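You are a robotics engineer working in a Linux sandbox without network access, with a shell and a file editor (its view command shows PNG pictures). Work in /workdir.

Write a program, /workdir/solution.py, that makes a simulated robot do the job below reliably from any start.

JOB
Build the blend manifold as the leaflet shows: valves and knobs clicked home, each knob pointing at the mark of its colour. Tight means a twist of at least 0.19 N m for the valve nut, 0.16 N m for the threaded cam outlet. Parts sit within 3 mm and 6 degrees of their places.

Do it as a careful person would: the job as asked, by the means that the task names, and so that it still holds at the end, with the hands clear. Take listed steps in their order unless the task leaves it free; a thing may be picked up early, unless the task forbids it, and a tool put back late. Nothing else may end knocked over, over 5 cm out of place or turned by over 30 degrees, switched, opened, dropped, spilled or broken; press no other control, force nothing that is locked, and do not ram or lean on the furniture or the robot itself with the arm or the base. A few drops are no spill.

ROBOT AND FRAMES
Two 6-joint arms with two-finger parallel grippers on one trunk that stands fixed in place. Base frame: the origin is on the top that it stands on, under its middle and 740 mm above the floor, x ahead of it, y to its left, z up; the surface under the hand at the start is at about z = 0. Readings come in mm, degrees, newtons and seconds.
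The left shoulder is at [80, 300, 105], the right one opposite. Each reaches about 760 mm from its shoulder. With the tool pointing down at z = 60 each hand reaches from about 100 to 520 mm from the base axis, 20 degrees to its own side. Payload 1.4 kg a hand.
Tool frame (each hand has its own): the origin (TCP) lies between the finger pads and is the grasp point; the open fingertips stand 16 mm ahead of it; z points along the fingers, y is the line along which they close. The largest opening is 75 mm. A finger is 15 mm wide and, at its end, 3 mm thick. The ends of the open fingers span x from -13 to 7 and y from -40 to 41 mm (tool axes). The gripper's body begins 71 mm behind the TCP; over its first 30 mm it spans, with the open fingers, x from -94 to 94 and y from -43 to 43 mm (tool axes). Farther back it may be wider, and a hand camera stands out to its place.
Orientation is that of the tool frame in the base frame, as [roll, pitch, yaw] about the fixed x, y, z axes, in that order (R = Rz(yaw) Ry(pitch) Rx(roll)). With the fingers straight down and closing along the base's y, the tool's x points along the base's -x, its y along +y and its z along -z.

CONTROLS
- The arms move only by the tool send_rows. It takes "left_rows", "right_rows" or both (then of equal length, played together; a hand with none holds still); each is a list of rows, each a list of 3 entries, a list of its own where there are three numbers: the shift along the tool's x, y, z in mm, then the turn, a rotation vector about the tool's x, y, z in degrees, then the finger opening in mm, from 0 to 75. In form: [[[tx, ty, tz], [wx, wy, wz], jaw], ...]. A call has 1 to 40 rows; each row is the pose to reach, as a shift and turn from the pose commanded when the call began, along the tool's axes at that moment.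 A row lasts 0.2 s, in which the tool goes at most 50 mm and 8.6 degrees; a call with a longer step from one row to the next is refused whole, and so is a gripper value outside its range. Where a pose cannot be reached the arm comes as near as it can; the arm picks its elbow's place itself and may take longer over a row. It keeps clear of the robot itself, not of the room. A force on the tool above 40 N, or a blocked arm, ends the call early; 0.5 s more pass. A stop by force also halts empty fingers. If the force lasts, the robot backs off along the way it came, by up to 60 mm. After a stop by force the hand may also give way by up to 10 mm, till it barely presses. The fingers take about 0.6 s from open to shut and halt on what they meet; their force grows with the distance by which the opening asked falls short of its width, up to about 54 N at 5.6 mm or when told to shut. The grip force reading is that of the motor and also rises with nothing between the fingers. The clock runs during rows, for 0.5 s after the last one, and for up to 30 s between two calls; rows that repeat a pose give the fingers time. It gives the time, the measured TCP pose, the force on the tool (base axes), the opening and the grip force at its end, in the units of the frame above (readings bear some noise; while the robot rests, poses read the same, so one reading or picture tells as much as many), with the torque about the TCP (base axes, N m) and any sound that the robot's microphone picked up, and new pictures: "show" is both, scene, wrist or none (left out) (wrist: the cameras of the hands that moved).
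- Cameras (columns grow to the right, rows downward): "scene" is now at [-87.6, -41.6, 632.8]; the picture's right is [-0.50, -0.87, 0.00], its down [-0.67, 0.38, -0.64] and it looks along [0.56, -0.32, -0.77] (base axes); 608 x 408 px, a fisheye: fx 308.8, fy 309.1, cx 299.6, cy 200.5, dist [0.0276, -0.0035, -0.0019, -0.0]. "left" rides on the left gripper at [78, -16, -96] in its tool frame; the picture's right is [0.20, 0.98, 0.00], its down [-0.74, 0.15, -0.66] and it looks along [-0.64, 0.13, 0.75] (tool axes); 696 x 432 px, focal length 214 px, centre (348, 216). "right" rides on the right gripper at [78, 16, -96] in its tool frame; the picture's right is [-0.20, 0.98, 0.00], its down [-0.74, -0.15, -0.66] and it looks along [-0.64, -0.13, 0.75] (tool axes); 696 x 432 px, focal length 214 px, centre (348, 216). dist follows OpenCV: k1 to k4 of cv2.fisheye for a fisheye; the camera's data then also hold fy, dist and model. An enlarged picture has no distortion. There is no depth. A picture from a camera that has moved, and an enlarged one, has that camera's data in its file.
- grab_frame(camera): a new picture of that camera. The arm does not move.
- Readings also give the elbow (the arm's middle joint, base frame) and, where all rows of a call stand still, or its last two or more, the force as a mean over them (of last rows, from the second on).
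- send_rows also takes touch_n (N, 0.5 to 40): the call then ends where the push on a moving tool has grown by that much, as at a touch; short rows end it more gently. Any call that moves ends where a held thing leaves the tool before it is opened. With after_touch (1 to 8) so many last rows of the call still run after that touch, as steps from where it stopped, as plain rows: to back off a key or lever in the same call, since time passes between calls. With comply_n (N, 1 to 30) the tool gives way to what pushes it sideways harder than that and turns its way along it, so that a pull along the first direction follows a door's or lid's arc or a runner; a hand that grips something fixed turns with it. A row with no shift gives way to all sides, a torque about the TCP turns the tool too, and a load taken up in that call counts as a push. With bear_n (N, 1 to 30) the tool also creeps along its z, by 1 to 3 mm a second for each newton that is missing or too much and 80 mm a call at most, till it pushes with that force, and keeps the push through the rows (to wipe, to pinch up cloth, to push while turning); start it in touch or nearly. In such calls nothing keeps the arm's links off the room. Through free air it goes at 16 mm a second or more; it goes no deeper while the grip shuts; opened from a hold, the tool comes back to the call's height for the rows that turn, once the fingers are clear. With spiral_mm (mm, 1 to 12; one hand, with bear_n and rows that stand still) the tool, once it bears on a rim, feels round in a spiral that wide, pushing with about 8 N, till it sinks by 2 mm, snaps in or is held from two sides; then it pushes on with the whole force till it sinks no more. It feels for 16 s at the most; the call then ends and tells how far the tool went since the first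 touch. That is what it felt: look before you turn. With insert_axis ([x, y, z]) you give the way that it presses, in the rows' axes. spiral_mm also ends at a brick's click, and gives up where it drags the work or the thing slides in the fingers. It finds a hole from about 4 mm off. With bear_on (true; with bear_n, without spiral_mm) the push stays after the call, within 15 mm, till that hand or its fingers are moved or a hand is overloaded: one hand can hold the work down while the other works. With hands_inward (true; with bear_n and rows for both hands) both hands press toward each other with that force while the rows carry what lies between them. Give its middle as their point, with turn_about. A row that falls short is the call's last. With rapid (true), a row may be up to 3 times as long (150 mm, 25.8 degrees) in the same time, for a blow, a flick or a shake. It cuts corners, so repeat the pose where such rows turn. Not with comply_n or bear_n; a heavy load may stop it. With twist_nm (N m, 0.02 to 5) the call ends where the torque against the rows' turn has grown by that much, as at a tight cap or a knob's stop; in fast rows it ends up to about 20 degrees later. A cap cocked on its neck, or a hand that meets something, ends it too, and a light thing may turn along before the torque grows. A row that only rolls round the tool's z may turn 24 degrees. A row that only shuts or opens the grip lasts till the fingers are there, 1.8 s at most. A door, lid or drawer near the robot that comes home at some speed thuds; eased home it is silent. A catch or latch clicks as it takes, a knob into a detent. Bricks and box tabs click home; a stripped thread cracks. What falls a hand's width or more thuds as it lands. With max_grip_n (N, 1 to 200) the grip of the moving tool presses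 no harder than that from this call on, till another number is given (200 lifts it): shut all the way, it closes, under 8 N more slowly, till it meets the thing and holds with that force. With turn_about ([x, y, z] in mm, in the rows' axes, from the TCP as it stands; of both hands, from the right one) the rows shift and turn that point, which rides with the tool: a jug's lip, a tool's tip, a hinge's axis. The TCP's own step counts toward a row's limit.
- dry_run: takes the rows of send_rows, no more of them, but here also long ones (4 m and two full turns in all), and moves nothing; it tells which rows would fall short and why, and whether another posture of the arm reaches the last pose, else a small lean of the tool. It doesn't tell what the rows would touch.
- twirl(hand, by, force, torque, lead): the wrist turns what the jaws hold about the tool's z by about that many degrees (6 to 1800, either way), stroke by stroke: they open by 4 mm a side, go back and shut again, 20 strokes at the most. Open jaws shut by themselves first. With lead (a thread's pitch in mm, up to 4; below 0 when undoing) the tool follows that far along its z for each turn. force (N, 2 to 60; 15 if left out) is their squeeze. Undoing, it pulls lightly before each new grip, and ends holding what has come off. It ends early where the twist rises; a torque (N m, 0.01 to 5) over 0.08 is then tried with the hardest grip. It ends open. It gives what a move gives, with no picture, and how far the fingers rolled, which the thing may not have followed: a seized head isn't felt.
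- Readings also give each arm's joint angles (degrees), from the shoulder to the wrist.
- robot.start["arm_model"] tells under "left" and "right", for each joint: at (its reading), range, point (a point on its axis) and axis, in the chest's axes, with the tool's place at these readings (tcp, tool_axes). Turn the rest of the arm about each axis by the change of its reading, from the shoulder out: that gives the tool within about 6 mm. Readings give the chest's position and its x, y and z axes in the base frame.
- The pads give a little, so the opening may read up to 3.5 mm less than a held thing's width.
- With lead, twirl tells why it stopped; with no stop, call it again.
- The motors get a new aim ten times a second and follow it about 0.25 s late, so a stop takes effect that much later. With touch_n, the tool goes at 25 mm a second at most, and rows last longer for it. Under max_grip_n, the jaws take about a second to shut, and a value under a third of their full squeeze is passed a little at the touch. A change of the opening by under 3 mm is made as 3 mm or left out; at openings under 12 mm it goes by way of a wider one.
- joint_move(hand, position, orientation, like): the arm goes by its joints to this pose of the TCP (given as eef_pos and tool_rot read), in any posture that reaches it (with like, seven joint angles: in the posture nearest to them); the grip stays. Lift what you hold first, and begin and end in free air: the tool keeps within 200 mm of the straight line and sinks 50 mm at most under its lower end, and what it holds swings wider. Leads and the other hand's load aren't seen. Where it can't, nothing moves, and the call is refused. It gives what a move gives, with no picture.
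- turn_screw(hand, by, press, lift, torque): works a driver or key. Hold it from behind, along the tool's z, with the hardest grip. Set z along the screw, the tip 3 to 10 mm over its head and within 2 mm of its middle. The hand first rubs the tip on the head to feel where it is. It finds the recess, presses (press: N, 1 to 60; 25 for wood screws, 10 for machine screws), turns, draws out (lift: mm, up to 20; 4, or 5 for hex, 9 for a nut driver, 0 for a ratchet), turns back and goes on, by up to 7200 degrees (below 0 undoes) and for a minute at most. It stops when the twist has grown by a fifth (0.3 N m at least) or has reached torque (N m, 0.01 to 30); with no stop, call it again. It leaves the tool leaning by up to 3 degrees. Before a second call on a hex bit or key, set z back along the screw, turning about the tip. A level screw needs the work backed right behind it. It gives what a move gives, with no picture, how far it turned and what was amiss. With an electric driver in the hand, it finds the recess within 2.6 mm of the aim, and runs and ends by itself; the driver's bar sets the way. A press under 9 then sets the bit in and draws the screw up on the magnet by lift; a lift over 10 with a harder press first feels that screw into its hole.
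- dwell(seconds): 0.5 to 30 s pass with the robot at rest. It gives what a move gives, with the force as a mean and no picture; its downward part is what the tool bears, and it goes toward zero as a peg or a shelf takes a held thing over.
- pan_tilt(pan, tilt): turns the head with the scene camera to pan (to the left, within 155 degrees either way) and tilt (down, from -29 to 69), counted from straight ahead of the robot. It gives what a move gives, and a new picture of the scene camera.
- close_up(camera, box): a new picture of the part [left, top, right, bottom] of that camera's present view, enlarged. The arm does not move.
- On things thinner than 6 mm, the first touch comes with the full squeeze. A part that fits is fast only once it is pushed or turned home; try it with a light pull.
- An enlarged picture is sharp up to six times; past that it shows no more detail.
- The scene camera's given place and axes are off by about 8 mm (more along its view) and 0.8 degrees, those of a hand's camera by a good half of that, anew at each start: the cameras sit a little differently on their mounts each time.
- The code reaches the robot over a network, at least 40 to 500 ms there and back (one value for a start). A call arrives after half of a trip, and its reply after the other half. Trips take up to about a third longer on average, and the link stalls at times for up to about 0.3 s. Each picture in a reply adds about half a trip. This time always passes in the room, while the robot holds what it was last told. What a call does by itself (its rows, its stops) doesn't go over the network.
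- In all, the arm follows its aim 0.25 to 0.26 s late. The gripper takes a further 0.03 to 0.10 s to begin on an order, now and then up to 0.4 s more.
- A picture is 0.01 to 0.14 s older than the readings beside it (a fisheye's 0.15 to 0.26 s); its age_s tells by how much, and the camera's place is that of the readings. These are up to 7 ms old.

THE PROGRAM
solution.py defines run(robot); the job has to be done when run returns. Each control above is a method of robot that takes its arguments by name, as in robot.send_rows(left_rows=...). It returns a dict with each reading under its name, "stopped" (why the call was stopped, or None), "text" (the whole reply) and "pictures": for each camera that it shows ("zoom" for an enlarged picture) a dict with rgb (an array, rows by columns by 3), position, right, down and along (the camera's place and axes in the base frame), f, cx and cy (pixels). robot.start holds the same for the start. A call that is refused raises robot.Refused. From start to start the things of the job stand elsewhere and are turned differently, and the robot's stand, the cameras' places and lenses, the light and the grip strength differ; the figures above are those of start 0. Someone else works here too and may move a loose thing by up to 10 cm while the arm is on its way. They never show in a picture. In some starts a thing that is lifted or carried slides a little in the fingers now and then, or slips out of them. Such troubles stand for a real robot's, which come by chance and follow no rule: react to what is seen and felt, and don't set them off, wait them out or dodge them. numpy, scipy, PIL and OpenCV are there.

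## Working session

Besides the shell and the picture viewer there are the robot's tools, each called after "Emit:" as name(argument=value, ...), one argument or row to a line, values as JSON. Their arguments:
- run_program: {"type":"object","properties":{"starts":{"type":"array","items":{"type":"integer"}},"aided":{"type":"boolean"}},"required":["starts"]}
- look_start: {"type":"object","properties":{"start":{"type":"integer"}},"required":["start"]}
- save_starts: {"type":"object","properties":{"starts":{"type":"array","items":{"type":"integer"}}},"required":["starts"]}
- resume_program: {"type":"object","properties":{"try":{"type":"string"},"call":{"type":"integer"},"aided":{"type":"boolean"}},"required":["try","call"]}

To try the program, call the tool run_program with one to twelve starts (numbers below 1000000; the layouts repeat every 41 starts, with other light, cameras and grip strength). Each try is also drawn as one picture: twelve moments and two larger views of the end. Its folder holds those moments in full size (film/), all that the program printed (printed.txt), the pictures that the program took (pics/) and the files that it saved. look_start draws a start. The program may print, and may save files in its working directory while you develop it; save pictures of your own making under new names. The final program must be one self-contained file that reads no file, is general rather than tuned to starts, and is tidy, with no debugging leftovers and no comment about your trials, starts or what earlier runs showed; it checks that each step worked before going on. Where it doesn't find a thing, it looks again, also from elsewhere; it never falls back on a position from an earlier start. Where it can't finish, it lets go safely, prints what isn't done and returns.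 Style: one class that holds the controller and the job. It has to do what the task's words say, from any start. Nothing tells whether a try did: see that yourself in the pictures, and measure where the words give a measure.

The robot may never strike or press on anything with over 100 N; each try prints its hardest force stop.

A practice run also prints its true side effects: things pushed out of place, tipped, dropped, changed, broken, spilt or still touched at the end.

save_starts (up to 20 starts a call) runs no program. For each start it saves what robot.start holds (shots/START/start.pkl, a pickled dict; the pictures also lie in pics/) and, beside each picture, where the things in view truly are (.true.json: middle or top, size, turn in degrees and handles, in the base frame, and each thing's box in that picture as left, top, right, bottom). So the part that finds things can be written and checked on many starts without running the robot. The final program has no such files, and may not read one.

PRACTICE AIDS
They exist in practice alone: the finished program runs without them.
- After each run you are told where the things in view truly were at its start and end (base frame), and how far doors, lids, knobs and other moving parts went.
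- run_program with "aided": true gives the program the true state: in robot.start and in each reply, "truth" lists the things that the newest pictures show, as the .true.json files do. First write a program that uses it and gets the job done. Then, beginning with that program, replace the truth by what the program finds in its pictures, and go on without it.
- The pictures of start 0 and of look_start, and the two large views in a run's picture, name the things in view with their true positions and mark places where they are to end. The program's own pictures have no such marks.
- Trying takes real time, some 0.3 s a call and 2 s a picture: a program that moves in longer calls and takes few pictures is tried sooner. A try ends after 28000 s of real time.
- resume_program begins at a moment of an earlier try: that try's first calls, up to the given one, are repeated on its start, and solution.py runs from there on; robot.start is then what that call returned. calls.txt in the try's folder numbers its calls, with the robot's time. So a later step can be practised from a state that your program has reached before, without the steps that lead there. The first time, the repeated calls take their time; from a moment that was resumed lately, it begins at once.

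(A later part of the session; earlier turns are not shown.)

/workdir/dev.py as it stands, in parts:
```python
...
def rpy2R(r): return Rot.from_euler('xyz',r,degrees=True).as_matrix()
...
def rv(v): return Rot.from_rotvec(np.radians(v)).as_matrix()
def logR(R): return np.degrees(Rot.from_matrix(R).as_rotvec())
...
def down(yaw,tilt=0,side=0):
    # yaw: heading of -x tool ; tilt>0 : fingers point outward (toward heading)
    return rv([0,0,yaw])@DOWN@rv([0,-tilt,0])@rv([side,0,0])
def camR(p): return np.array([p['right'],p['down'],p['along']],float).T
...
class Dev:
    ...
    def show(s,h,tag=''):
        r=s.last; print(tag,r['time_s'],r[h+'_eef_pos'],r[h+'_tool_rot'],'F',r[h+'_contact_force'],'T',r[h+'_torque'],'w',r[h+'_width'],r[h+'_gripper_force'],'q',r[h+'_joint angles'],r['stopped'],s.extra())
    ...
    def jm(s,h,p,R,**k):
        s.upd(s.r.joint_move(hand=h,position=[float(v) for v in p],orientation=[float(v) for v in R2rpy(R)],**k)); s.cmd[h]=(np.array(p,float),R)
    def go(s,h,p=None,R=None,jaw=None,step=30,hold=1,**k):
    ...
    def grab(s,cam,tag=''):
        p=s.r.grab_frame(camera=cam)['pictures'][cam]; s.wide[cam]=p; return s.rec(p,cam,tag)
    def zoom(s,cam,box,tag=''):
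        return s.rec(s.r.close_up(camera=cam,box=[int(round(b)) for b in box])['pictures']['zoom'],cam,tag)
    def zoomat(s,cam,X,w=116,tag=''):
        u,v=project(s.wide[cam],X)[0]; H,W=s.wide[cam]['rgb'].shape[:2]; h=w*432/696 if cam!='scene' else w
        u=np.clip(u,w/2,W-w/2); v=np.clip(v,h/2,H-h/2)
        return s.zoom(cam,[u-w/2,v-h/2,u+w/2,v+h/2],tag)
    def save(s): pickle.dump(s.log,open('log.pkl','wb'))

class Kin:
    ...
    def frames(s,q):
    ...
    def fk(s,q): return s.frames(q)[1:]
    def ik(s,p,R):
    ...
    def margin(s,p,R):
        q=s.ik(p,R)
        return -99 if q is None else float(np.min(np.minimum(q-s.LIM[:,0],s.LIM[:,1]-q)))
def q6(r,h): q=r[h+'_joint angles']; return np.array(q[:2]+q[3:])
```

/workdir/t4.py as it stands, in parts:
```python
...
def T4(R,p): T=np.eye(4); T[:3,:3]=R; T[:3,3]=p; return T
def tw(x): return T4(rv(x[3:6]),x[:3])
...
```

View /workdir/m1.png

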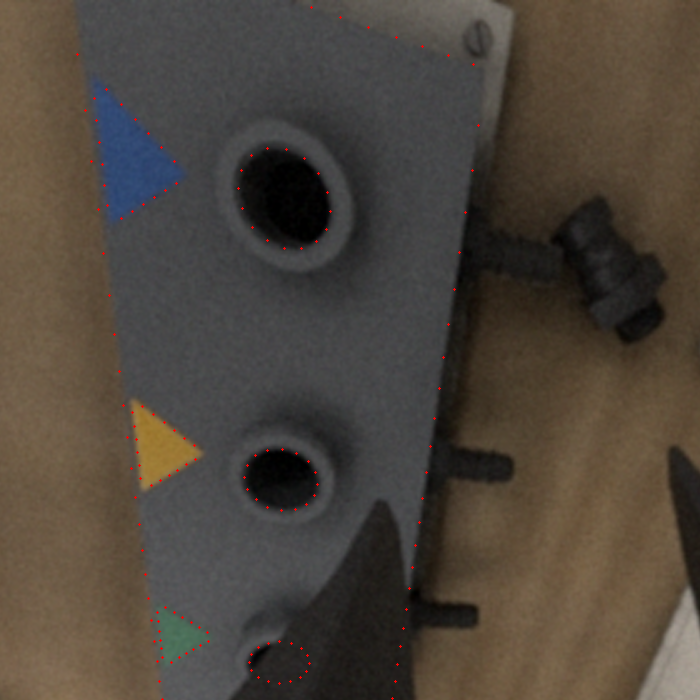

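```bash
cd /workdir; cat > t6.py <<'EOF'
from t4 import *
V=pickle.load(open('cal2.pkl','rb'))
def err(T): return np.r_[T[:3,3],logR(T[:3,:3])]
MO={}
for h in('right','left'):
    Ts=[np.linalg.inv(T4(rpy2R(e['read'][h+'_tool_rot']),e['read'][h+'_eef_pos']))@e['Tc'] for e in V if e['cam']==h]
    MO[h]=T4(Rot.from_matrix([T[:3,:3] for T in Ts]).mean().as_matrix(),np.mean([T[:3,3] for T in Ts],0)); print(h,np.round(MO[h],4).tolist(),np.std([err(np.linalg.inv(MO[h])@T) for T in Ts],0))
def grav(k,q):
    fr,p,R=k.frames(q); m=[(0,0),(1.3,(fr[1][0]+fr[2][0])/2),(1.0,(fr[2][0]+fr[3][0])/2),(.45,(fr[3][0]+fr[4][0])/2),(.4,fr[4][0]+R[:,2]*20),(.55,fr[5][0]+R[:,2]*75)]
    return np.array([sum(mm*np.dot(np.cross((c-fr[j][0])/1000,[0,0,-9.81]),fr[j][1]) for mm,c in m[max(j,1):]) for j in range(6)])
data={}
for run in('007_start0','007_start7','007_start12'):
  for h in('right','left'):
    k=Kin(h); S=[e for e in V if e['run']==run and e['cam']==h and e['n']>55 and e['med']<.3]
    Q=[];prev=None
    for e in S:
        Tt=e['Tc']@np.linalg.inv(MO[h]); q=k.ik(Tt[:3,3],Tt[:3,:3]); e['q']=q; e['g']=grav(k,q)
    data[run,h]=S
    def res(x,mode):
        M=S[0]['M']@tw(np.r_[x[12:15],0,0,x[15]]); out=[]
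        for e in S:
            q=e['q']+x[:6]
            if mode>=1: q=q+np.r_[0,x[16:21]]*e['g']
            if mode>=2: q=q+np.r_[0,x[21:26]]*np.tanh(e['g']/.05)
            p,R=k.fk(q); Tt=T4(R,p); Tobs=M@np.linalg.inv(e['T'])@np.linalg.inv(MO[h]@tw(x[6:12])); out.append(err(np.linalg.inv(Tt)@Tobs)*[1,1,1,4,4,4])
        return np.array(out)
    r0=res(np.zeros(26),0); print(run,h,len(S),'raw mean',r0.mean(0)/[1,1,1,4,4,4],'sd',r0.std(0)/[1,1,1,4,4,4])
    for mode in(0,1,2):
        r=least_squares(lambda x:np.r_[res(x,mode).ravel(),x[:6]/3,x[6:9]/4,x[9:12]/.5,x[12:16]/10,x[16:]/3],np.zeros(26),loss='soft_l1'); x=r.x
        print('  ',mode,'off',x[:6],'mount',x[6:12],'M',x[12:16],x[16:16+5*mode],'rms',1.48*np.median(abs(res(x,mode)),0)/[1,1,1,4,4,4])
EOF
time python3 t6.py
```

```text
right [[-0.2027, -0.7385, -0.6431, 78.146], [0.9792, -0.153, -0.133, 16.1033], [-0.0002, -0.6567, 0.7542, -95.9262], [0.0, 0.0, 0.0, 1.0]] [0.67 0.62 0.47 0.05 0.04 0.04]
left [[0.203, -0.7387, -0.6428, 78.2028], [0.9792, 0.153, 0.1334, -16.0561], [-0.0002, -0.6565, 0.7543, -96.3824], [0.0, 0.0, 0.0, 1.0]] [0.61 0.5  0.52 0.05 0.04 0.04]
007_start0 right 31 raw mean [ 3.92  7.01 -0.06 -0.41 -0.53  0.77] sd [4.2  4.59 1.73 0.4  0.54 0.25]
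   0 off [-0.02 -0.06 -0.63  0.39  0.34  1.68] mount [ 4.44 -1.82 -3.22 -0.17  0.59  0.28] M [ 6.02  2.31  5.47 -0.84] [] rms [0.96 0.65 1.14 0.43 0.33 0.21]
   1 off [-0.01 -0.55 -0.01 -0.36  0.28  1.63] mount [ 4.43 -1.73 -3.07 -0.2   0.58  0.28] M [ 5.87  2.23  2.37 -0.78] [ 0.1   0.04  0.52 -0.93  0.  ] rms [0.94 0.61 1.02 0.35 0.29 0.17]
   2 off [-0.01 -0.27 -0.11 -0.42  0.27  1.62] mount [ 4.41 -1.77 -3.   -0.21  0.55  0.27] M [ 5.95  2.25  2.04 -0.78] [ 0.1   0.09  0.04 -1.54 -0.   -0.27 -0.11  0.15  0.12  0.  ] rms [0.83 0.57 0.96 0.34 0.28 0.19]
007_start0 left 32 raw mean [ 4.47  6.23  1.86 -0.76  0.93 -0.86] sd [5.35 4.79 1.5  1.59 1.79 0.79]
   0 off [ 0.11  0.58 -0.04  1.61  1.32  0.05] mount [ 4.47  2.51 -3.69  0.55  0.02 -0.15] M [-0.27  1.14  1.89 -0.88] [] rms [0.73 0.82 1.53 0.21 0.27 0.19]
   1 off [ 0.1  -0.23 -0.66  1.67  1.31  0.03] mount [ 4.47  2.56 -3.61  0.55  0.03 -0.14] M [-0.62  1.9   2.76 -0.89] [0.06 0.15 0.02 0.12 0.  ] rms [0.65 0.78 1.74 0.2  0.27 0.18]
   2 off [ 0.09 -0.14 -0.43  1.43  1.32  0.03] mount [ 4.47  2.6  -3.67  0.56  0.02 -0.14] M [-0.67  2.01  3.04 -0.89] [ 0.06  0.19 -0.12  0.53  0.   -0.14 -0.43  0.35 -0.07  0.  ] rms [0.68 0.79 1.67 0.19 0.26 0.18]
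007_start7 right 34 raw mean [ 6.03 -2.85 -4.31  0.01  0.28  0.73] sd [4.98 3.8  1.43 1.26 0.92 0.47]
   0 off [-0.37 -0.53 -0.24  2.2   1.17  1.09] mount [-2.53  1.   -8.61 -0.24  0.41  0.62] M [-7.46 -1.11  5.98 -0.9 ] [] rms [0.7  0.69 0.85 0.38 0.28 0.19]
   1 off [-0.36 -1.1   0.59  1.71  1.16  1.1 ] mount [-2.47  0.89 -8.38 -0.24  0.42  0.62] M [-7.81 -1.21  3.88 -0.89] [ 0.1  -0.06  0.56 -0.35  0.  ] rms [0.58 0.66 0.73 0.32 0.27 0.15]
   2 off [-0.36 -0.56  0.3   1.7   1.16  1.1 ] mount [-2.48  0.95 -8.4  -0.25  0.4   0.61] M [-7.9  -1.22  3.93 -0.89] [ 0.1  -0.06  0.32 -0.92 -0.   -0.56  0.3   0.09  0.1   0.  ] rms [0.57 0.7  0.76 0.31 0.27 0.15]
007_start7 left 33 raw mean [ 6.47 -4.02  2.89 -1.68 -0.37  2.12] sd [1.5  1.61 2.11 1.06 1.7  0.26]
   0 off [ 0.66  0.36  0.02  0.17  2.38 -1.67] mount [-4.28 -3.92 -7.36 -0.23  0.13  0.39] M [-0.85  3.86  2.25 -0.4 ] [] rms [0.71 0.66 1.28 0.18 0.2  0.16]
   1 off [ 0.66 -0.16  0.74 -0.14  2.37 -1.66] mount [-4.29 -3.92 -7.25 -0.25  0.13  0.39] M [-1.01  4.28  2.08 -0.4 ] [ 0.04 -0.08  0.39 -0.13  0.  ] rms [0.56 0.59 1.06 0.16 0.21 0.16]
   2 off [ 0.65 -0.11  0.41 -0.07  2.36 -1.67] mount [-4.31 -3.9  -7.24 -0.26  0.13  0.39] M [-1.06  4.39  2.26 -0.41] [ 0.04 -0.1   0.41 -0.69  0.   -0.11  0.41 -0.06  0.1   0.  ] rms [0.57 0.61 1.02 0.14 0.18 0.16]
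007_start12 right 33 raw mean [ 2.28 -0.26 -4.45  1.06 -0.15 -0.01] sd [3.14 4.31 2.77 0.96 1.91 0.33]
   0 off [ 1.4  -0.38 -0.49 -0.23  2.07  1.06] mount [-1.88  0.84 -6.64  0.22 -0.03  0.07] M [ 1.17 -2.99  5.3   0.05] [] rms [0.72 0.43 0.66 0.35 0.3  0.21]
   1 off [ 1.43 -0.96 -0.87 -0.59  2.09  1.11] mount [-1.9   0.43 -5.96  0.24 -0.02  0.06] M [ 0.99 -3.13  3.17  0.04] [ 0.11  0.16  0.41 -0.1   0.  ] rms [0.59 0.3  0.65 0.32 0.3  0.19]
   2 off [ 1.43 -0.48 -0.51 -0.64  2.08  1.12] mount [-1.95  0.44 -5.95  0.22 -0.03  0.06] M [ 0.95 -3.15  2.99  0.03] [ 0.11  0.2   0.13 -0.77 -0.   -0.48 -0.51  0.09  0.11  0.  ] rms [0.56 0.35 0.62 0.29 0.26 0.18]
007_start12 left 25 raw mean [ 2.66  6.95 11.55 -2.19  1.2  -0.46] sd [14.28 11.24  3.11  2.91  2.82  1.36]
   0 off [-0.83  0.61 -0.23  3.92  1.8  -0.39] mount [-2.09 -3.24  3.52 -0.05  0.29  0.35] M [-1.77  1.6   4.92  0.05] [] rms [1.19 0.72 1.09 0.17 0.23 0.23]
   1 off [-0.81 -0.   -1.4   3.86  1.83 -0.33] mount [-2.03 -3.22  3.81 -0.06  0.27  0.34] M [-1.82  1.73  5.03  0.08] [ 0.06  0.24  0.2  -0.24  0.  ] rms [0.99 0.54 1.19 0.17 0.22 0.22]
   2 off [-0.8   0.04 -0.96  3.1   1.83 -0.32] mount [-2.   -3.31  3.84 -0.05  0.29  0.35] M [-1.67  1.44  4.71  0.09] [ 0.06  0.33 -0.12 -0.45 -0.    0.04 -0.96  0.91  0.05  0.  ] rms [1.06 0.51 1.08 0.15 0.2  0.22]
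real	0m23.735s
user	0m23.720s
sys	0m0.132s
```

```bash
cd /workdir; cat > t7.py <<'EOF'
exec(open('t6.py').read().split("data={}")[0].replace('print(h,','(h,'))
for run in('007_start0','007_start7','007_start12'):
  for h in('right','left'):
    k=Kin(h); A=[e for e in V if e['run']==run and e['cam']==h]; prev=None
    for e in A:
        Tt=e['Tc']@np.linalg.inv(MO[h]); e['qc']=k.ik(Tt[:3,3],Tt[:3,:3]); e['qe']=k.ik(e['read'][h+'_eef_pos'],rpy2R(e['read'][h+'_tool_rot'])); e['qj']=q6(e['read'],h); e['g']=grav(k,e['qc'])
        e['dir']=np.sign(e['qj']-prev) if prev is not None else np.zeros(6); prev=e['qj']
    S=[e for e in A if e['n']>55 and e['med']<.3]
    print(run,h,'c-j',np.std([e['qc']-e['qj'] for e in S],0),'e-j',np.std([e['qe']-e['qj'] for e in S],0))
    def res(x,src,mode):
        M=S[0]['M']@tw(np.r_[x[12:15],0,0,x[15]]); out=[]
        for e in S:
            q=e[src]+x[:6]+np.r_[0,x[16:21]]*e['g']
            if mode>=1: q=q+x[21:27]*e['dir']
            if mode>=2: q=q+x[27:33]*np.radians(e[src]-[0,30,80,60,90,0])
            p,R=k.fk(q); Tt=T4(R,p); Tobs=M@np.linalg.inv(e['T'])@np.linalg.inv(MO[h]@tw(x[6:12])); 
            if mode>=2: Tobs[:3,3]=M[:3,3]+(Tobs[:3,3]-M[:3,3])*(1+x[33]/100)
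            out.append(err(np.linalg.inv(Tt)@Tobs)*[1,1,1,4,4,4])
        return np.array(out)
    for src,mode in(('qe',0),('qj',0),('qj',1),('qj',2)):
        r=least_squares(lambda x:np.r_[res(x,src,mode).ravel(),x[:6]/3,x[6:9]/4,x[9:12]/.5,x[12:16]/10,x[16:]/3],np.zeros(34),loss='soft_l1'); x=r.x
        print('  ',src,mode,'rms',1.48*np.median(abs(res(x,src,mode)),0)/[1,1,1,4,4,4],*(('dir',x[21:27],'g',x[16:21]) if mode==1 else ('gain',x[27:34],'Mz',x[14].round(1)) if mode==2 else ()))
EOF
time python3 t7.py
```

```text
007_start0 right c-j [0.08 0.07 0.08 0.06 0.05 0.07] e-j [0.04 0.05 0.05 0.04 0.04 0.04]
   qe 0 rms [1.01 0.62 0.97 0.39 0.24 0.22]
   qj 0 rms [0.73 0.73 1.13 0.4  0.29 0.23]
   qj 1 rms [0.63 0.86 1.26 0.32 0.28 0.21] dir [-0.01 -0.13 -0.02 -0.08 -0.08 -0.  ] g [ 0.11 -0.08  0.38 -1.26  0.  ]
   qj 2 rms [0.72 0.6  1.2  0.31 0.27 0.17] gain [-0.05 -0.99  0.   -0.62  0.61  0.14 -0.55] Mz 6.8
007_start0 left c-j [0.04 0.07 0.16 0.1  0.03 0.04] e-j [0.04 0.08 0.15 0.09 0.04 0.05]
   qe 0 rms [0.8  0.71 1.51 0.2  0.28 0.18]
   qj 0 rms [0.8  0.82 1.7  0.24 0.27 0.16]
   qj 1 rms [0.76 0.7  1.69 0.24 0.27 0.17] dir [ 0.02  0.    0.02 -0.03 -0.08 -0.01] g [ 0.07  0.19  0.   -0.24  0.  ]
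   qj 2 rms [0.78 0.75 1.56 0.23 0.23 0.18] gain [ 0.02  0.53 -0.18  0.46 -0.2   0.04 -0.15] Mz 2.8
007_start7 right c-j [0.07 0.09 0.07 0.08 0.05 0.07] e-j [0.04 0.04 0.05 0.04 0.04 0.06]
   qe 0 rms [0.64 0.64 0.64 0.31 0.24 0.17]
   qj 0 rms [0.64 0.57 0.58 0.29 0.25 0.15]
   qj 1 rms [0.53 0.6  0.63 0.28 0.21 0.16] dir [-0.04 -0.02 -0.01 -0.02 -0.08 -0.01] g [ 0.1  -0.06  0.48 -0.65  0.  ]
   qj 2 rms [0.53 0.45 0.51 0.27 0.23 0.18] gain [-0.01  0.44 -0.06 -0.41  0.3   0.07 -0.64] Mz 6.5
007_start7 left c-j [0.04 0.2  0.42 0.22 0.03 0.03] e-j [0.04 0.07 0.15 0.1  0.03 0.05]
   qe 0 rms [0.52 0.55 0.96 0.17 0.2  0.15]
   qj 0 rms [0.62 0.57 0.77 0.18 0.21 0.17]
   qj 1 rms [0.79 0.59 0.62 0.16 0.19 0.17] dir [-0.   -0.05 -0.   -0.05 -0.02  0.01] g [ 0.06 -0.13  0.23 -0.21 -0.  ]
   qj 2 rms [0.68 0.56 0.57 0.15 0.19 0.15] gain [-0.06  0.36 -0.2   0.08 -0.51  0.03 -0.63] Mz 3.3
007_start12 right c-j [0.06 0.11 0.11 0.08 0.06 0.05] e-j [0.04 0.04 0.06 0.05 0.05 0.05]
   qe 0 rms [0.55 0.3  0.71 0.28 0.34 0.2 ]
   qj 0 rms [0.52 0.43 0.73 0.28 0.3  0.16]
   qj 1 rms [0.44 0.4  0.75 0.27 0.26 0.19] dir [-0.03 -0.03 -0.01 -0.04 -0.04  0.02] g [ 0.1   0.13  0.28 -0.26  0.  ]
   qj 2 rms [0.49 0.44 0.59 0.27 0.26 0.15] gain [ 0.01  0.63 -0.29 -0.28  0.08  0.08 -0.67] Mz 5.5
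007_start12 left c-j [0.04 0.08 0.12 0.07 0.04 0.03] e-j [0.04 0.07 0.09 0.08 0.04 0.04]
   qe 0 rms [1.11 0.65 1.28 0.18 0.24 0.22]
   qj 0 rms [0.97 0.64 1.1  0.16 0.25 0.22]
   qj 1 rms [1.17 0.72 1.1  0.18 0.2  0.19] dir [-0.04  0.    0.03  0.09 -0.08  0.03] g [ 0.05  0.19  0.39 -0.56  0.  ]
   qj 2 rms [0.89 0.44 1.12 0.19 0.19 0.2 ] gain [ 0.26 -0.79 -1.08 -1.22  0.28 -0.01 -0.95] Mz 9.7
real	0m45.207s
user	0m44.990s
sys	0m0.144s
```

```bash
cd /workdir
cat > solution.py <<'EOF'
import sys; sys.path.insert(0,'/workdir')
from dev import *
def run(robot):
    d=Dev(robot)
    d.jm('right',[200,-550,150],down(-60,20))
    r=robot.pan_tilt(pan=10,tilt=42); d.wide['scene']=r['pictures']['scene']; c=r['pictures']['scene']['position']
    k=Kin('left'); p=np.array([260,0,290.]); v=(p+[0,50,0]-c); v/=np.linalg.norm(v)
    z=np.array([0,-1.,0]); z-=v*(z@v); z/=np.linalg.norm(z)
    for a in (0,90,180,270,45):
      for jaw in (75,0):
        y=rv(z*a)@v; R=np.c_[np.cross(y,z),y,z]
        print(a,k.ik(p,R))
        if k.margin(p,R)<0: continue
        try: d.jm('left',p,R)
        except robot.Refused as e: print(e); continue
        d.go('left',jaw=jaw,hold=5); d.show('left'); d.zoomat('scene',p-R[:,2]*55-R[:,0]*5,170,f'grip{a}_{jaw}')
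    d.jm('left',[250,200,150],down(0,10))
    for jaw in (75,50,30,16,0):
        d.go('left',jaw=jaw,hold=5); d.show('left'); d.grab('left',f'jaw{jaw}'); d.zoom('left',[240,130,450,260],f'jaw{jaw}')
    d.save()
EOF
```

```text
(no output)
```

Emit:
run_program(
  starts=[0],
)

```text
start 0: the program ran to its end; ended at 45 s after 36 calls; force stops 0; side effects: none; picture: runs/008_start0/film.png
truly, at the start (base frame, mm): check ball middle [476.0, 63.0, 8.0], turned -139.0 degrees; metering valve middle [304.0, 201.0, 14.0], turned 130.0 degrees; valve nut middle [337.0, -437.0, 9.0], turned 37.0 degrees; blue knob middle [281.0, -708.0, 10.0], turned 76.0 degrees; metering valve middle [411.0, 132.0, 14.0], turned -174.0 degrees; valve nut middle [423.0, -329.0, 9.0], turned 15.0 degrees; yellow knob middle [194.0, -427.0, 10.0], turned 56.0 degrees; metering valve middle [301.0, 74.0, 23.0], turned -61.0 degrees; valve nut middle [242.0, -505.0, 9.0], turned -99.0 degrees; green knob middle [340.0, -527.0, 10.0], turned 165.0 degrees; threaded cam outlet middle [391.0, 203.0, 14.0], turned 97.0 degrees; manifold parts board middle [253.0, 111.0, 9.0], turned -95.0 degrees; leaflet middle [581.0, -203.0, 133.0], turned -90.0 degrees
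truly, at the end (base frame, mm): check ball middle [388.0, -2.0, 8.0], turned 64.0 degrees; check ball middle [476.0, 63.0, 8.0], turned -139.0 degrees; check ball middle [246.0, -10.0, 8.0], turned -83.0 degrees; metering valve middle [304.0, 201.0, 14.0], turned 130.0 degrees; valve nut middle [337.0, -437.0, 9.0], turned 37.0 degrees; blue knob middle [281.0, -708.0, 10.0], turned 76.0 degrees; metering valve middle [411.0, 132.0, 14.0], turned -174.0 degrees; valve nut middle [423.0, -329.0, 9.0], turned 15.0 degrees; yellow knob middle [194.0, -427.0, 10.0], turned 56.0 degrees; metering valve middle [301.0, 74.0, 23.0], turned -61.0 degrees; valve nut middle [242.0, -505.0, 9.0], turned -99.0 degrees; green knob middle [340.0, -527.0, 10.0], turned 165.0 degrees; threaded cam outlet middle [391.0, 203.0, 14.0], turned 97.0 degrees; manifold parts board middle [253.0, 111.0, 9.0], turned -95.0 degrees
0512   33.74415112
  42.59846617]
 6.8 [260.5, -0.4, 289.2] [-94.3, 42.7, -179.8] F [1.1, -1.1, 1.1] T [0.04, 0.0, 0.0] w 75.0 0.1 q [31.0, -18.5, 0.0, 126.8, -12.7, 34.3, 42.6] None []
0 [ 30.87316977 -18.47795103 126.76425208 -12.9460512   33.74415112
  42.59846617]
 10.7 [260.3, -0.1, 290.1] [-94.2, 42.7, 180.0] F [0.0, -0.3, 0.5] T [0.02, 0.0, 0.02] w 0.0 36.6 q [30.9, -18.5, 0.0, 126.7, -12.6, 33.9, 42.6] None []
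90 [ 40.25353777 -30.38495057 133.30903235  -8.5840378   43.09157149
 -46.12921131]
 15.2 [259.5, -0.5, 289.9] [94.2, 47.0, 5.9] F [-0.5, 0.5, -0.9] T [0.03, 0.01, 0.01] w 74.8 0.1 q [40.4, -30.5, 0.0, 133.5, -8.8, 43.3, -46.0] None []
90 [ 40.25353777 -30.38495057 133.30903235  -8.5840378   43.09157149
 -46.12921131]
 19.1 [260.0, -0.3, 289.6] [94.3, 47.1, 6.0] F [-0.5, 0.1, -0.5] T [-0.01, 0.02, 0.03] w 0.0 37.5 q [40.3, -30.4, 0.0, 133.5, -8.8, 43.2, -46.0] None []
180 [  40.02284898  -29.4999348   147.15522996  -23.29647444   42.86154706
 -136.15487542]
180 [  40.02284898  -29.4999348   147.15522996  -23.29647444   42.86154706
 -136.15487542]
270 [ 30.55044917 -16.09926706 139.63632768 -28.1513833   33.42284317
 132.54393689]
270 [ 30.55044917 -16.09926706 139.63632768 -28.1513833   33.42284317
 132.54393689]
45 [ 35.13640319 -24.38662663 127.38154726  -8.17693639  37.99070395
  -1.75750452]
 23.3 [260.0, -0.3, 289.8] [-148.4, 86.5, 124.5] F [0.1, 0.0, 0.3] T [0.0, 0.02, 0.03] w 75.0 0.1 q [35.2, -24.5, 0.0, 127.5, -8.1, 38.2, -2.0] None []
45 [ 35.13640319 -24.38662663 127.38154726  -8.17693639  37.99070395
  -1.75750452]
 27.1 [259.8, -0.5, 289.7] [-148.3, 86.5, 124.6] F [0.6, -0.1, 0.3] T [0.03, 0.01, -0.01] w 0.0 41.7 q [35.3, -24.5, 0.0, 127.5, -8.1, 38.2, -2.0] None []
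 31.5 [250.4, 199.8, 149.6] [180.0, 10.0, 179.9] F [0.1, 1.0, 0.2] T [-0.02, -0.01, 0.03] w 75.0 0.1 q [26.1, -11.9, 0.0, 108.6, 74.2, 94.4, 25.6] None []
 34.7 [250.4, 199.8, 149.6] [180.0, 10.1, 179.8] F [0.5, -0.2, 0.1] T [-0.02, 0.02, -0.01] w 50.0 0.1 q [26.1, -11.8, 0.0, 108.6, 74.2, 94.4, 25.6] None []
 37.7 [250.3, 199.7, 149.7] [180.0, 10.1, 179.8] F [0.4, 0.4, -0.3] T [0.0, 0.05, -0.03] w 29.9 0.2 q [26.2, -11.8, 0.0, 108.6, 74.2, 94.4, 25.6] None []
 40.9 [250.3, 199.6, 149.7] [180.0, 10.1, 179.8] F [-0.1, -0.2, 0.3] T [0.02, -0.01, 0.01] w 16.0 0.0 q [26.2, -11.8, 0.0, 108.6, 74.2, 94.4, 25.6] None []
 44.0 [250.4, 199.9, 149.7] [180.0, 10.1, 179.9] F [-0.1, -0.2, -0.8] T [-0.03, 0.01, 0.01] w 0.0 41.5 q [26.1, -11.9, 0.0, 108.6, 74.2, 94.4, 25.6] None []
```

```bash
cd /workdir; R=$(ls -d runs/* | tail -1); echo $R; cat $R/printed.txt | cut -c1-200; cat > t8.py <<EOF
from dev import *
L=pickle.load(open('$R/log.pkl','rb')); ims=[]
for e in L:
    if e['cam']=='scene':
        im=(np.clip((e['rgb']/255.)**.6*1.1,0,1)*255).astype(np.uint8)[:,:,::-1].copy(); cv2.putText(im,e['tag'],(5,20),0,.7,(0,0,255),2); ims.append(im)
while len(ims)%3: ims.append(ims[0]*0)
cv2.imwrite('m1.png',np.concatenate([np.concatenate(ims[i:i+3],1) for i in range(0,len(ims),3)]))
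EOF
python3 t8.py
```

```text
runs/008_start0
0 [ 30.87316977 -18.47795103 126.76425208 -12.9460512   33.74415112
  42.59846617]
 6.8 [260.5, -0.4, 289.2] [-94.3, 42.7, -179.8] F [1.1, -1.1, 1.1] T [0.04, 0.0, 0.0] w 75.0 0.1 q [31.0, -18.5, 0.0, 126.8, -12.7, 34.3, 42.6] None []
0 [ 30.87316977 -18.47795103 126.76425208 -12.9460512   33.74415112
  42.59846617]
 10.7 [260.3, -0.1, 290.1] [-94.2, 42.7, 180.0] F [0.0, -0.3, 0.5] T [0.02, 0.0, 0.02] w 0.0 36.6 q [30.9, -18.5, 0.0, 126.7, -12.6, 33.9, 42.6] None []
90 [ 40.25353777 -30.38495057 133.30903235  -8.5840378   43.09157149
 -46.12921131]
 15.2 [259.5, -0.5, 289.9] [94.2, 47.0, 5.9] F [-0.5, 0.5, -0.9] T [0.03, 0.01, 0.01] w 74.8 0.1 q [40.4, -30.5, 0.0, 133.5, -8.8, 43.3, -46.0] None []
90 [ 40.25353777 -30.38495057 133.30903235  -8.5840378   43.09157149
 -46.12921131]
 19.1 [260.0, -0.3, 289.6] [94.3, 47.1, 6.0] F [-0.5, 0.1, -0.5] T [-0.01, 0.02, 0.03] w 0.0 37.5 q [40.3, -30.4, 0.0, 133.5, -8.8, 43.2, -46.0] None []
180 [  40.02284898  -29.4999348   147.15522996  -23.29647444   42.86154706
 -136.15487542]
180 [  40.02284898  -29.4999348   147.15522996  -23.29647444   42.86154706
 -136.15487542]
270 [ 30.55044917 -16.09926706 139.63632768 -28.1513833   33.42284317
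 132.54393689]
270 [ 30.55044917 -16.09926706 139.63632768 -28.1513833   33.42284317
 132.54393689]
45 [ 35.13640319 -24.38662663 127.38154726  -8.17693639  37.99070395
  -1.75750452]
 23.3 [260.0, -0.3, 289.8] [-148.4, 86.5, 124.5] F [0.1, 0.0, 0.3] T [0.0, 0.02, 0.03] w 75.0 0.1 q [35.2, -24.5, 0.0, 127.5, -8.1, 38.2, -2.0] None []
45 [ 35.13640319 -24.38662663 127.38154726  -8.17693639  37.99070395
  -1.75750452]
 27.1 [259.8, -0.5, 289.7] [-148.3, 86.5, 124.6] F [0.6, -0.1, 0.3] T [0.03, 0.01, -0.01] w 0.0 41.7 q [35.3, -24.5, 0.0, 127.5, -8.1, 38.2, -2.0] None []
 31.5 [250.4, 199.8, 149.6] [180.0, 10.0, 179.9] F [0.1, 1.0, 0.2] T [-0.02, -0.01, 0.03] w 75.0 0.1 q [26.1, -11.9, 0.0, 108.6, 74.2, 94.4, 25.6] None []
 34.7 [250.4, 199.8, 149.6] [180.0, 10.1, 179.8] F [0.5, -0.2, 0.1] T [-0.02, 0.02, -0.01] w 50.0 0.1 q [26.1, -11.8, 0.0, 108.6, 74.2, 94.4, 25.6] None []
 37.7 [250.3, 199.7, 149.7] [180.0, 10.1, 179.8] F [0.4, 0.4, -0.3] T [0.0, 0.05, -0.03] w 29.9 0.2 q [26.2, -11.8, 0.0, 108.6, 74.2, 94.4, 25.6] None []
 40.9 [250.3, 199.6, 149.7] [180.0, 10.1, 179.8] F [-0.1, -0.2, 0.3] T [0.02, -0.01, 0.01] w 16.0 0.0 q [26.2, -11.8, 0.0, 108.6, 74.2, 94.4, 25.6] None []
 44.0 [250.4, 199.9, 149.7] [180.0, 10.1, 179.9] F [-0.1, -0.2, -0.8] T [-0.03, 0.01, 0.01] w 0.0 41.5 q [26.1, -11.9, 0.0, 108.6, 74.2, 94.4, 25.6] None []
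```

View /workdir/m1.png

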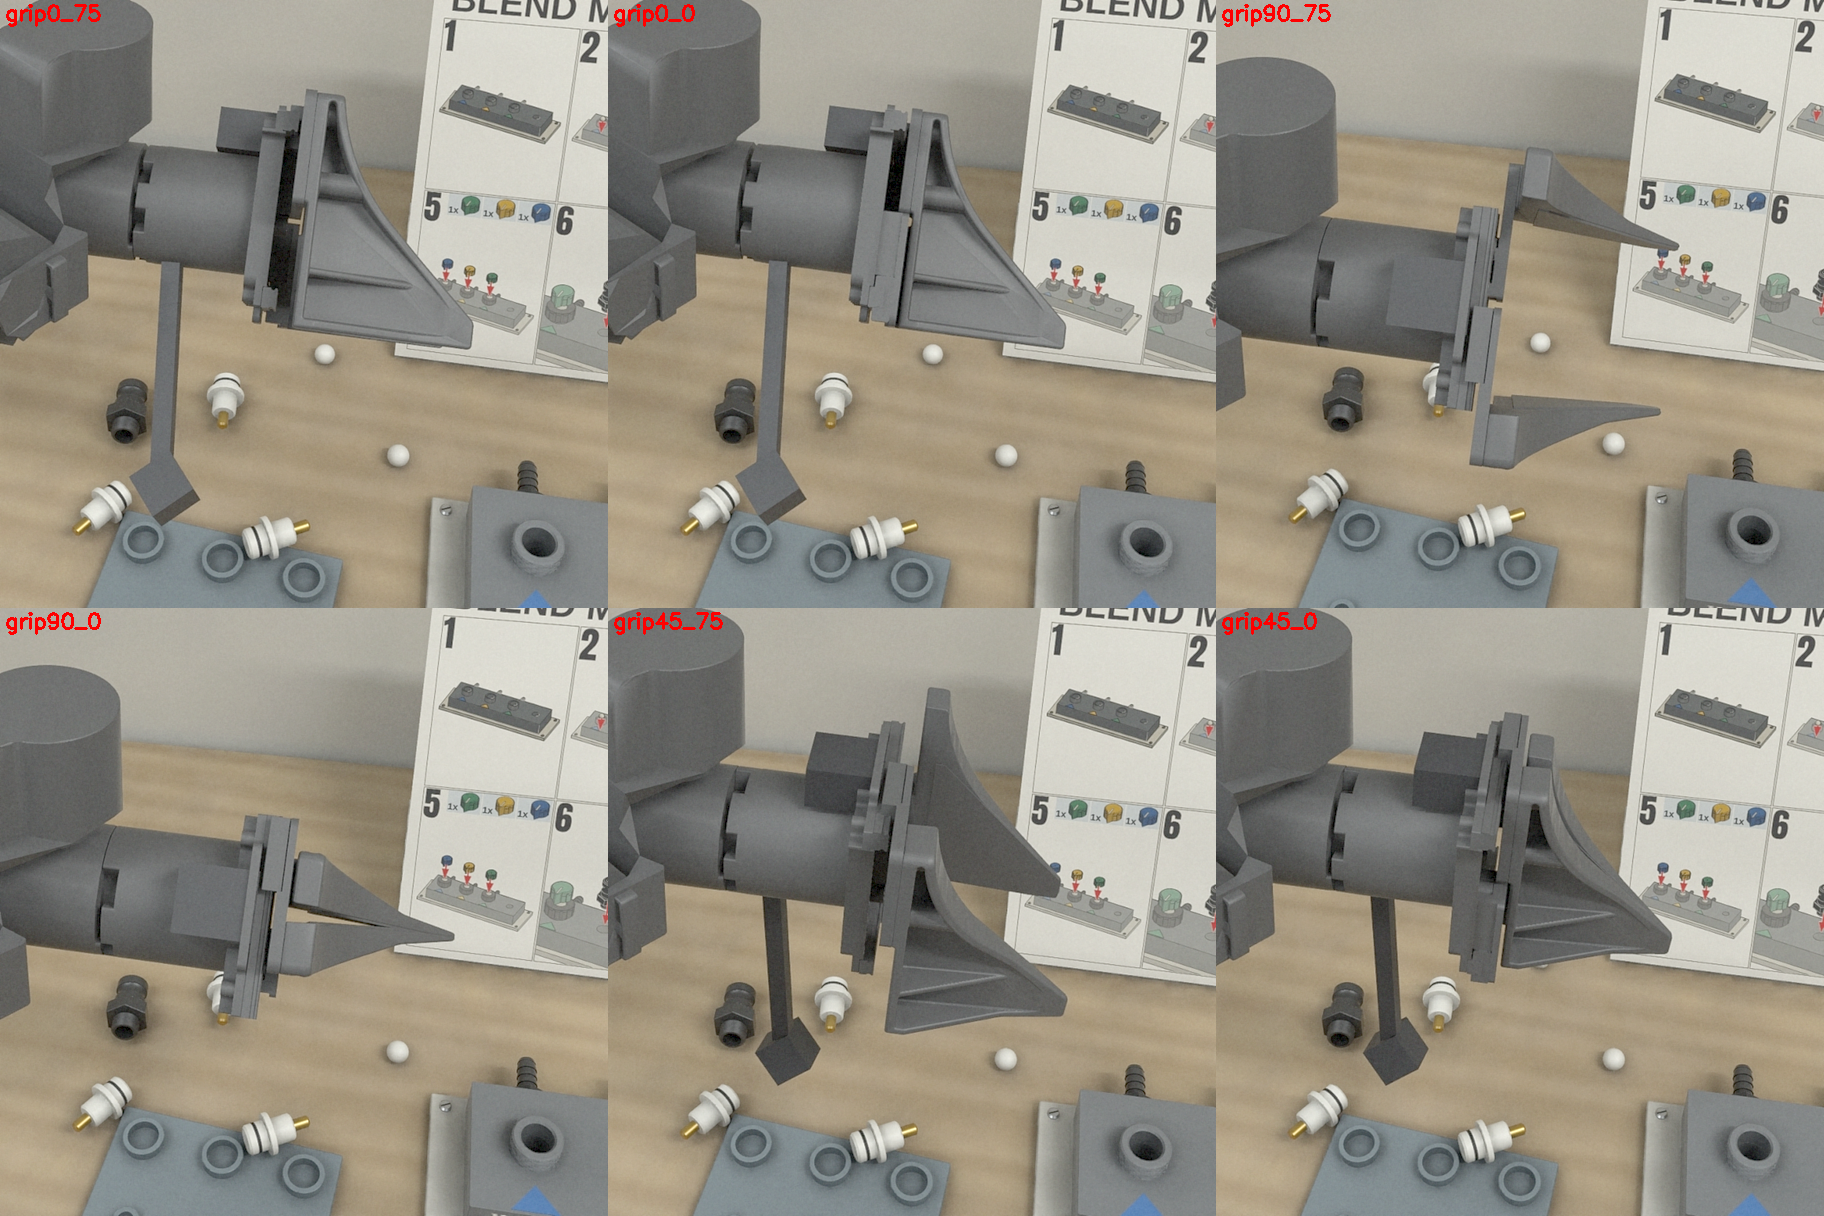

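```bash
cd /workdir; cat > t9.py <<'EOF'
from t4 import *
np.set_printoptions(precision=0,suppress=True,linewidth=170)
L=pickle.load(open('runs/008_start0/log.pkl','rb')); k=Kin('left'); E={e['tag']:e for e in L if e['cam']=='scene'}
def tool(e):
    p,R=k.fk(q6(e['read'],'left')+[.11,.58,-.04,1.61,1.32,.05]); return T4(R,p)
def bp(tag,uv,ax,val):
    e=E[tag]; Ti=np.linalg.inv(tool(e)); o=Ti[:3,:3]@(np.array(e['position'])+[.8,2.3,3.1])+Ti[:3,3]; uv=np.array(uv,float)
    d=np.c_[(uv[:,0]-e['cx'])/e['f'],(uv[:,1]-e['cy'])/e['f'],np.ones(len(uv))]@camR(e).T@Ti[:3,:3].T
    return o+d*((np.array(val)-o[ax])/d[:,ax])[:,None],o
o=np.array([608,0])
print(bp('grip0_0',np.array([[1063,347],[1066,325],[1040,295],[1000,248],[965,195],[951,150],[948,115],[912,110],[900,325]])-o,1,[-2,-2,-5,-5,-10,-15,-20,-20,-20]))
print('cam',bp('grip0_0',np.array([[736,478],[768,523],[806,498],[780,458],[770,262]])-o,1,[-25,-25,-25,-20,-10])[0])
print('body',bp('grip0_0',np.array([[868,122],[850,300],[893,105],[866,322],[828,108],[825,150],[755,143],[742,258],[760,20],[760,125],[695,232],[693,290],[610,338]])-o,1,[-35,-35,-35,-35,-15,-15,0,0,0,-20,-35,-35,-35])[0])
o=np.array([1216,0])
print('90',bp('grip90_75',np.array([[1678,246],[1660,411],[1551,150],[1528,148],[1513,468],[1470,463],[1520,395],[1545,203],[1475,207],[1450,405],[1600,205],[1580,432]])-o,0,[0,0,-90,-90,-90,-90,-90,-90,-90,-90,-40,-40]))
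print('90c',bp('grip90_0',np.array([[454,936],[323,855],[310,975],[375,905],[372,946],[247,816],[221,1013],[115,830],[100,955]])-[0,608],0,[0,-90,-90,-35,-35,-90,-90,-44,-44])[0])
ims=[]
for e in L:
    if e['cam']=='left' and e['tag'] in('jaw75','jaw30','jaw0'): ims.append((np.clip((e['rgb']/255.)**.6*1.1,0,1)*255).astype(np.uint8)[:,:,::-1])
cv2.imwrite('m1.png',np.concatenate([np.concatenate(ims[0::2],1),np.concatenate(ims[1::2],1)]))
EOF
python3 t9.py
```

```text
(array([[  5.,  -2.,  15.],
       [ -6.,  -2.,  15.],
       [-18.,  -5.,   1.],
       [-37.,  -5., -20.],
       [-60., -10., -39.],
       [-79., -15., -48.],
       [-94., -20., -52.],
       [-94., -20., -69.],
       [  5., -20., -62.]]), array([  12., -490.,  -70.]))
cam [[  80.  -25. -125.]
 [  98.  -25. -108.]
 [  85.  -25.  -93.]
 [  70.  -20. -107.]
 [ -17.  -10. -125.]]
body [[ -83.  -35.  -88.]
 [  -3.  -35.  -85.]
 [ -92.  -35.  -78.]
 [   5.  -35.  -77.]
 [ -91.  -15. -108.]
 [ -71.  -15. -107.]
 [ -73.    0. -142.]
 [ -18.    0. -140.]
 [-134.    0. -148.]
 [ -78.  -20. -138.]
 [ -24.  -35. -157.]
 [   1.  -35. -154.]
 [  27.  -35. -187.]]
90 (array([[  0.,  40.,  16.],
       [  0., -38.,  16.],
       [-90.,  62., -53.],
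       [-90.,  62., -62.],
       [-90., -61., -53.],
       [-90., -61., -69.],
       [-90., -33., -53.],
       [-90.,  41., -53.],
       [-90.,  36., -80.],
       [-90., -41., -79.],
       [-40.,  49., -27.],
       [-40., -49., -24.]]), array([-491.,   -7.,  -69.]))
90c [[   0.    1.   16.]
 [ -90.   24.  -53.]
 [ -90.  -23.  -52.]
 [ -35.    9.  -26.]
 [ -35.   -9.  -25.]
 [ -90.   35.  -85.]
 [ -90.  -42.  -84.]
 [ -44.   26. -143.]
 [ -44.  -28. -141.]]
```

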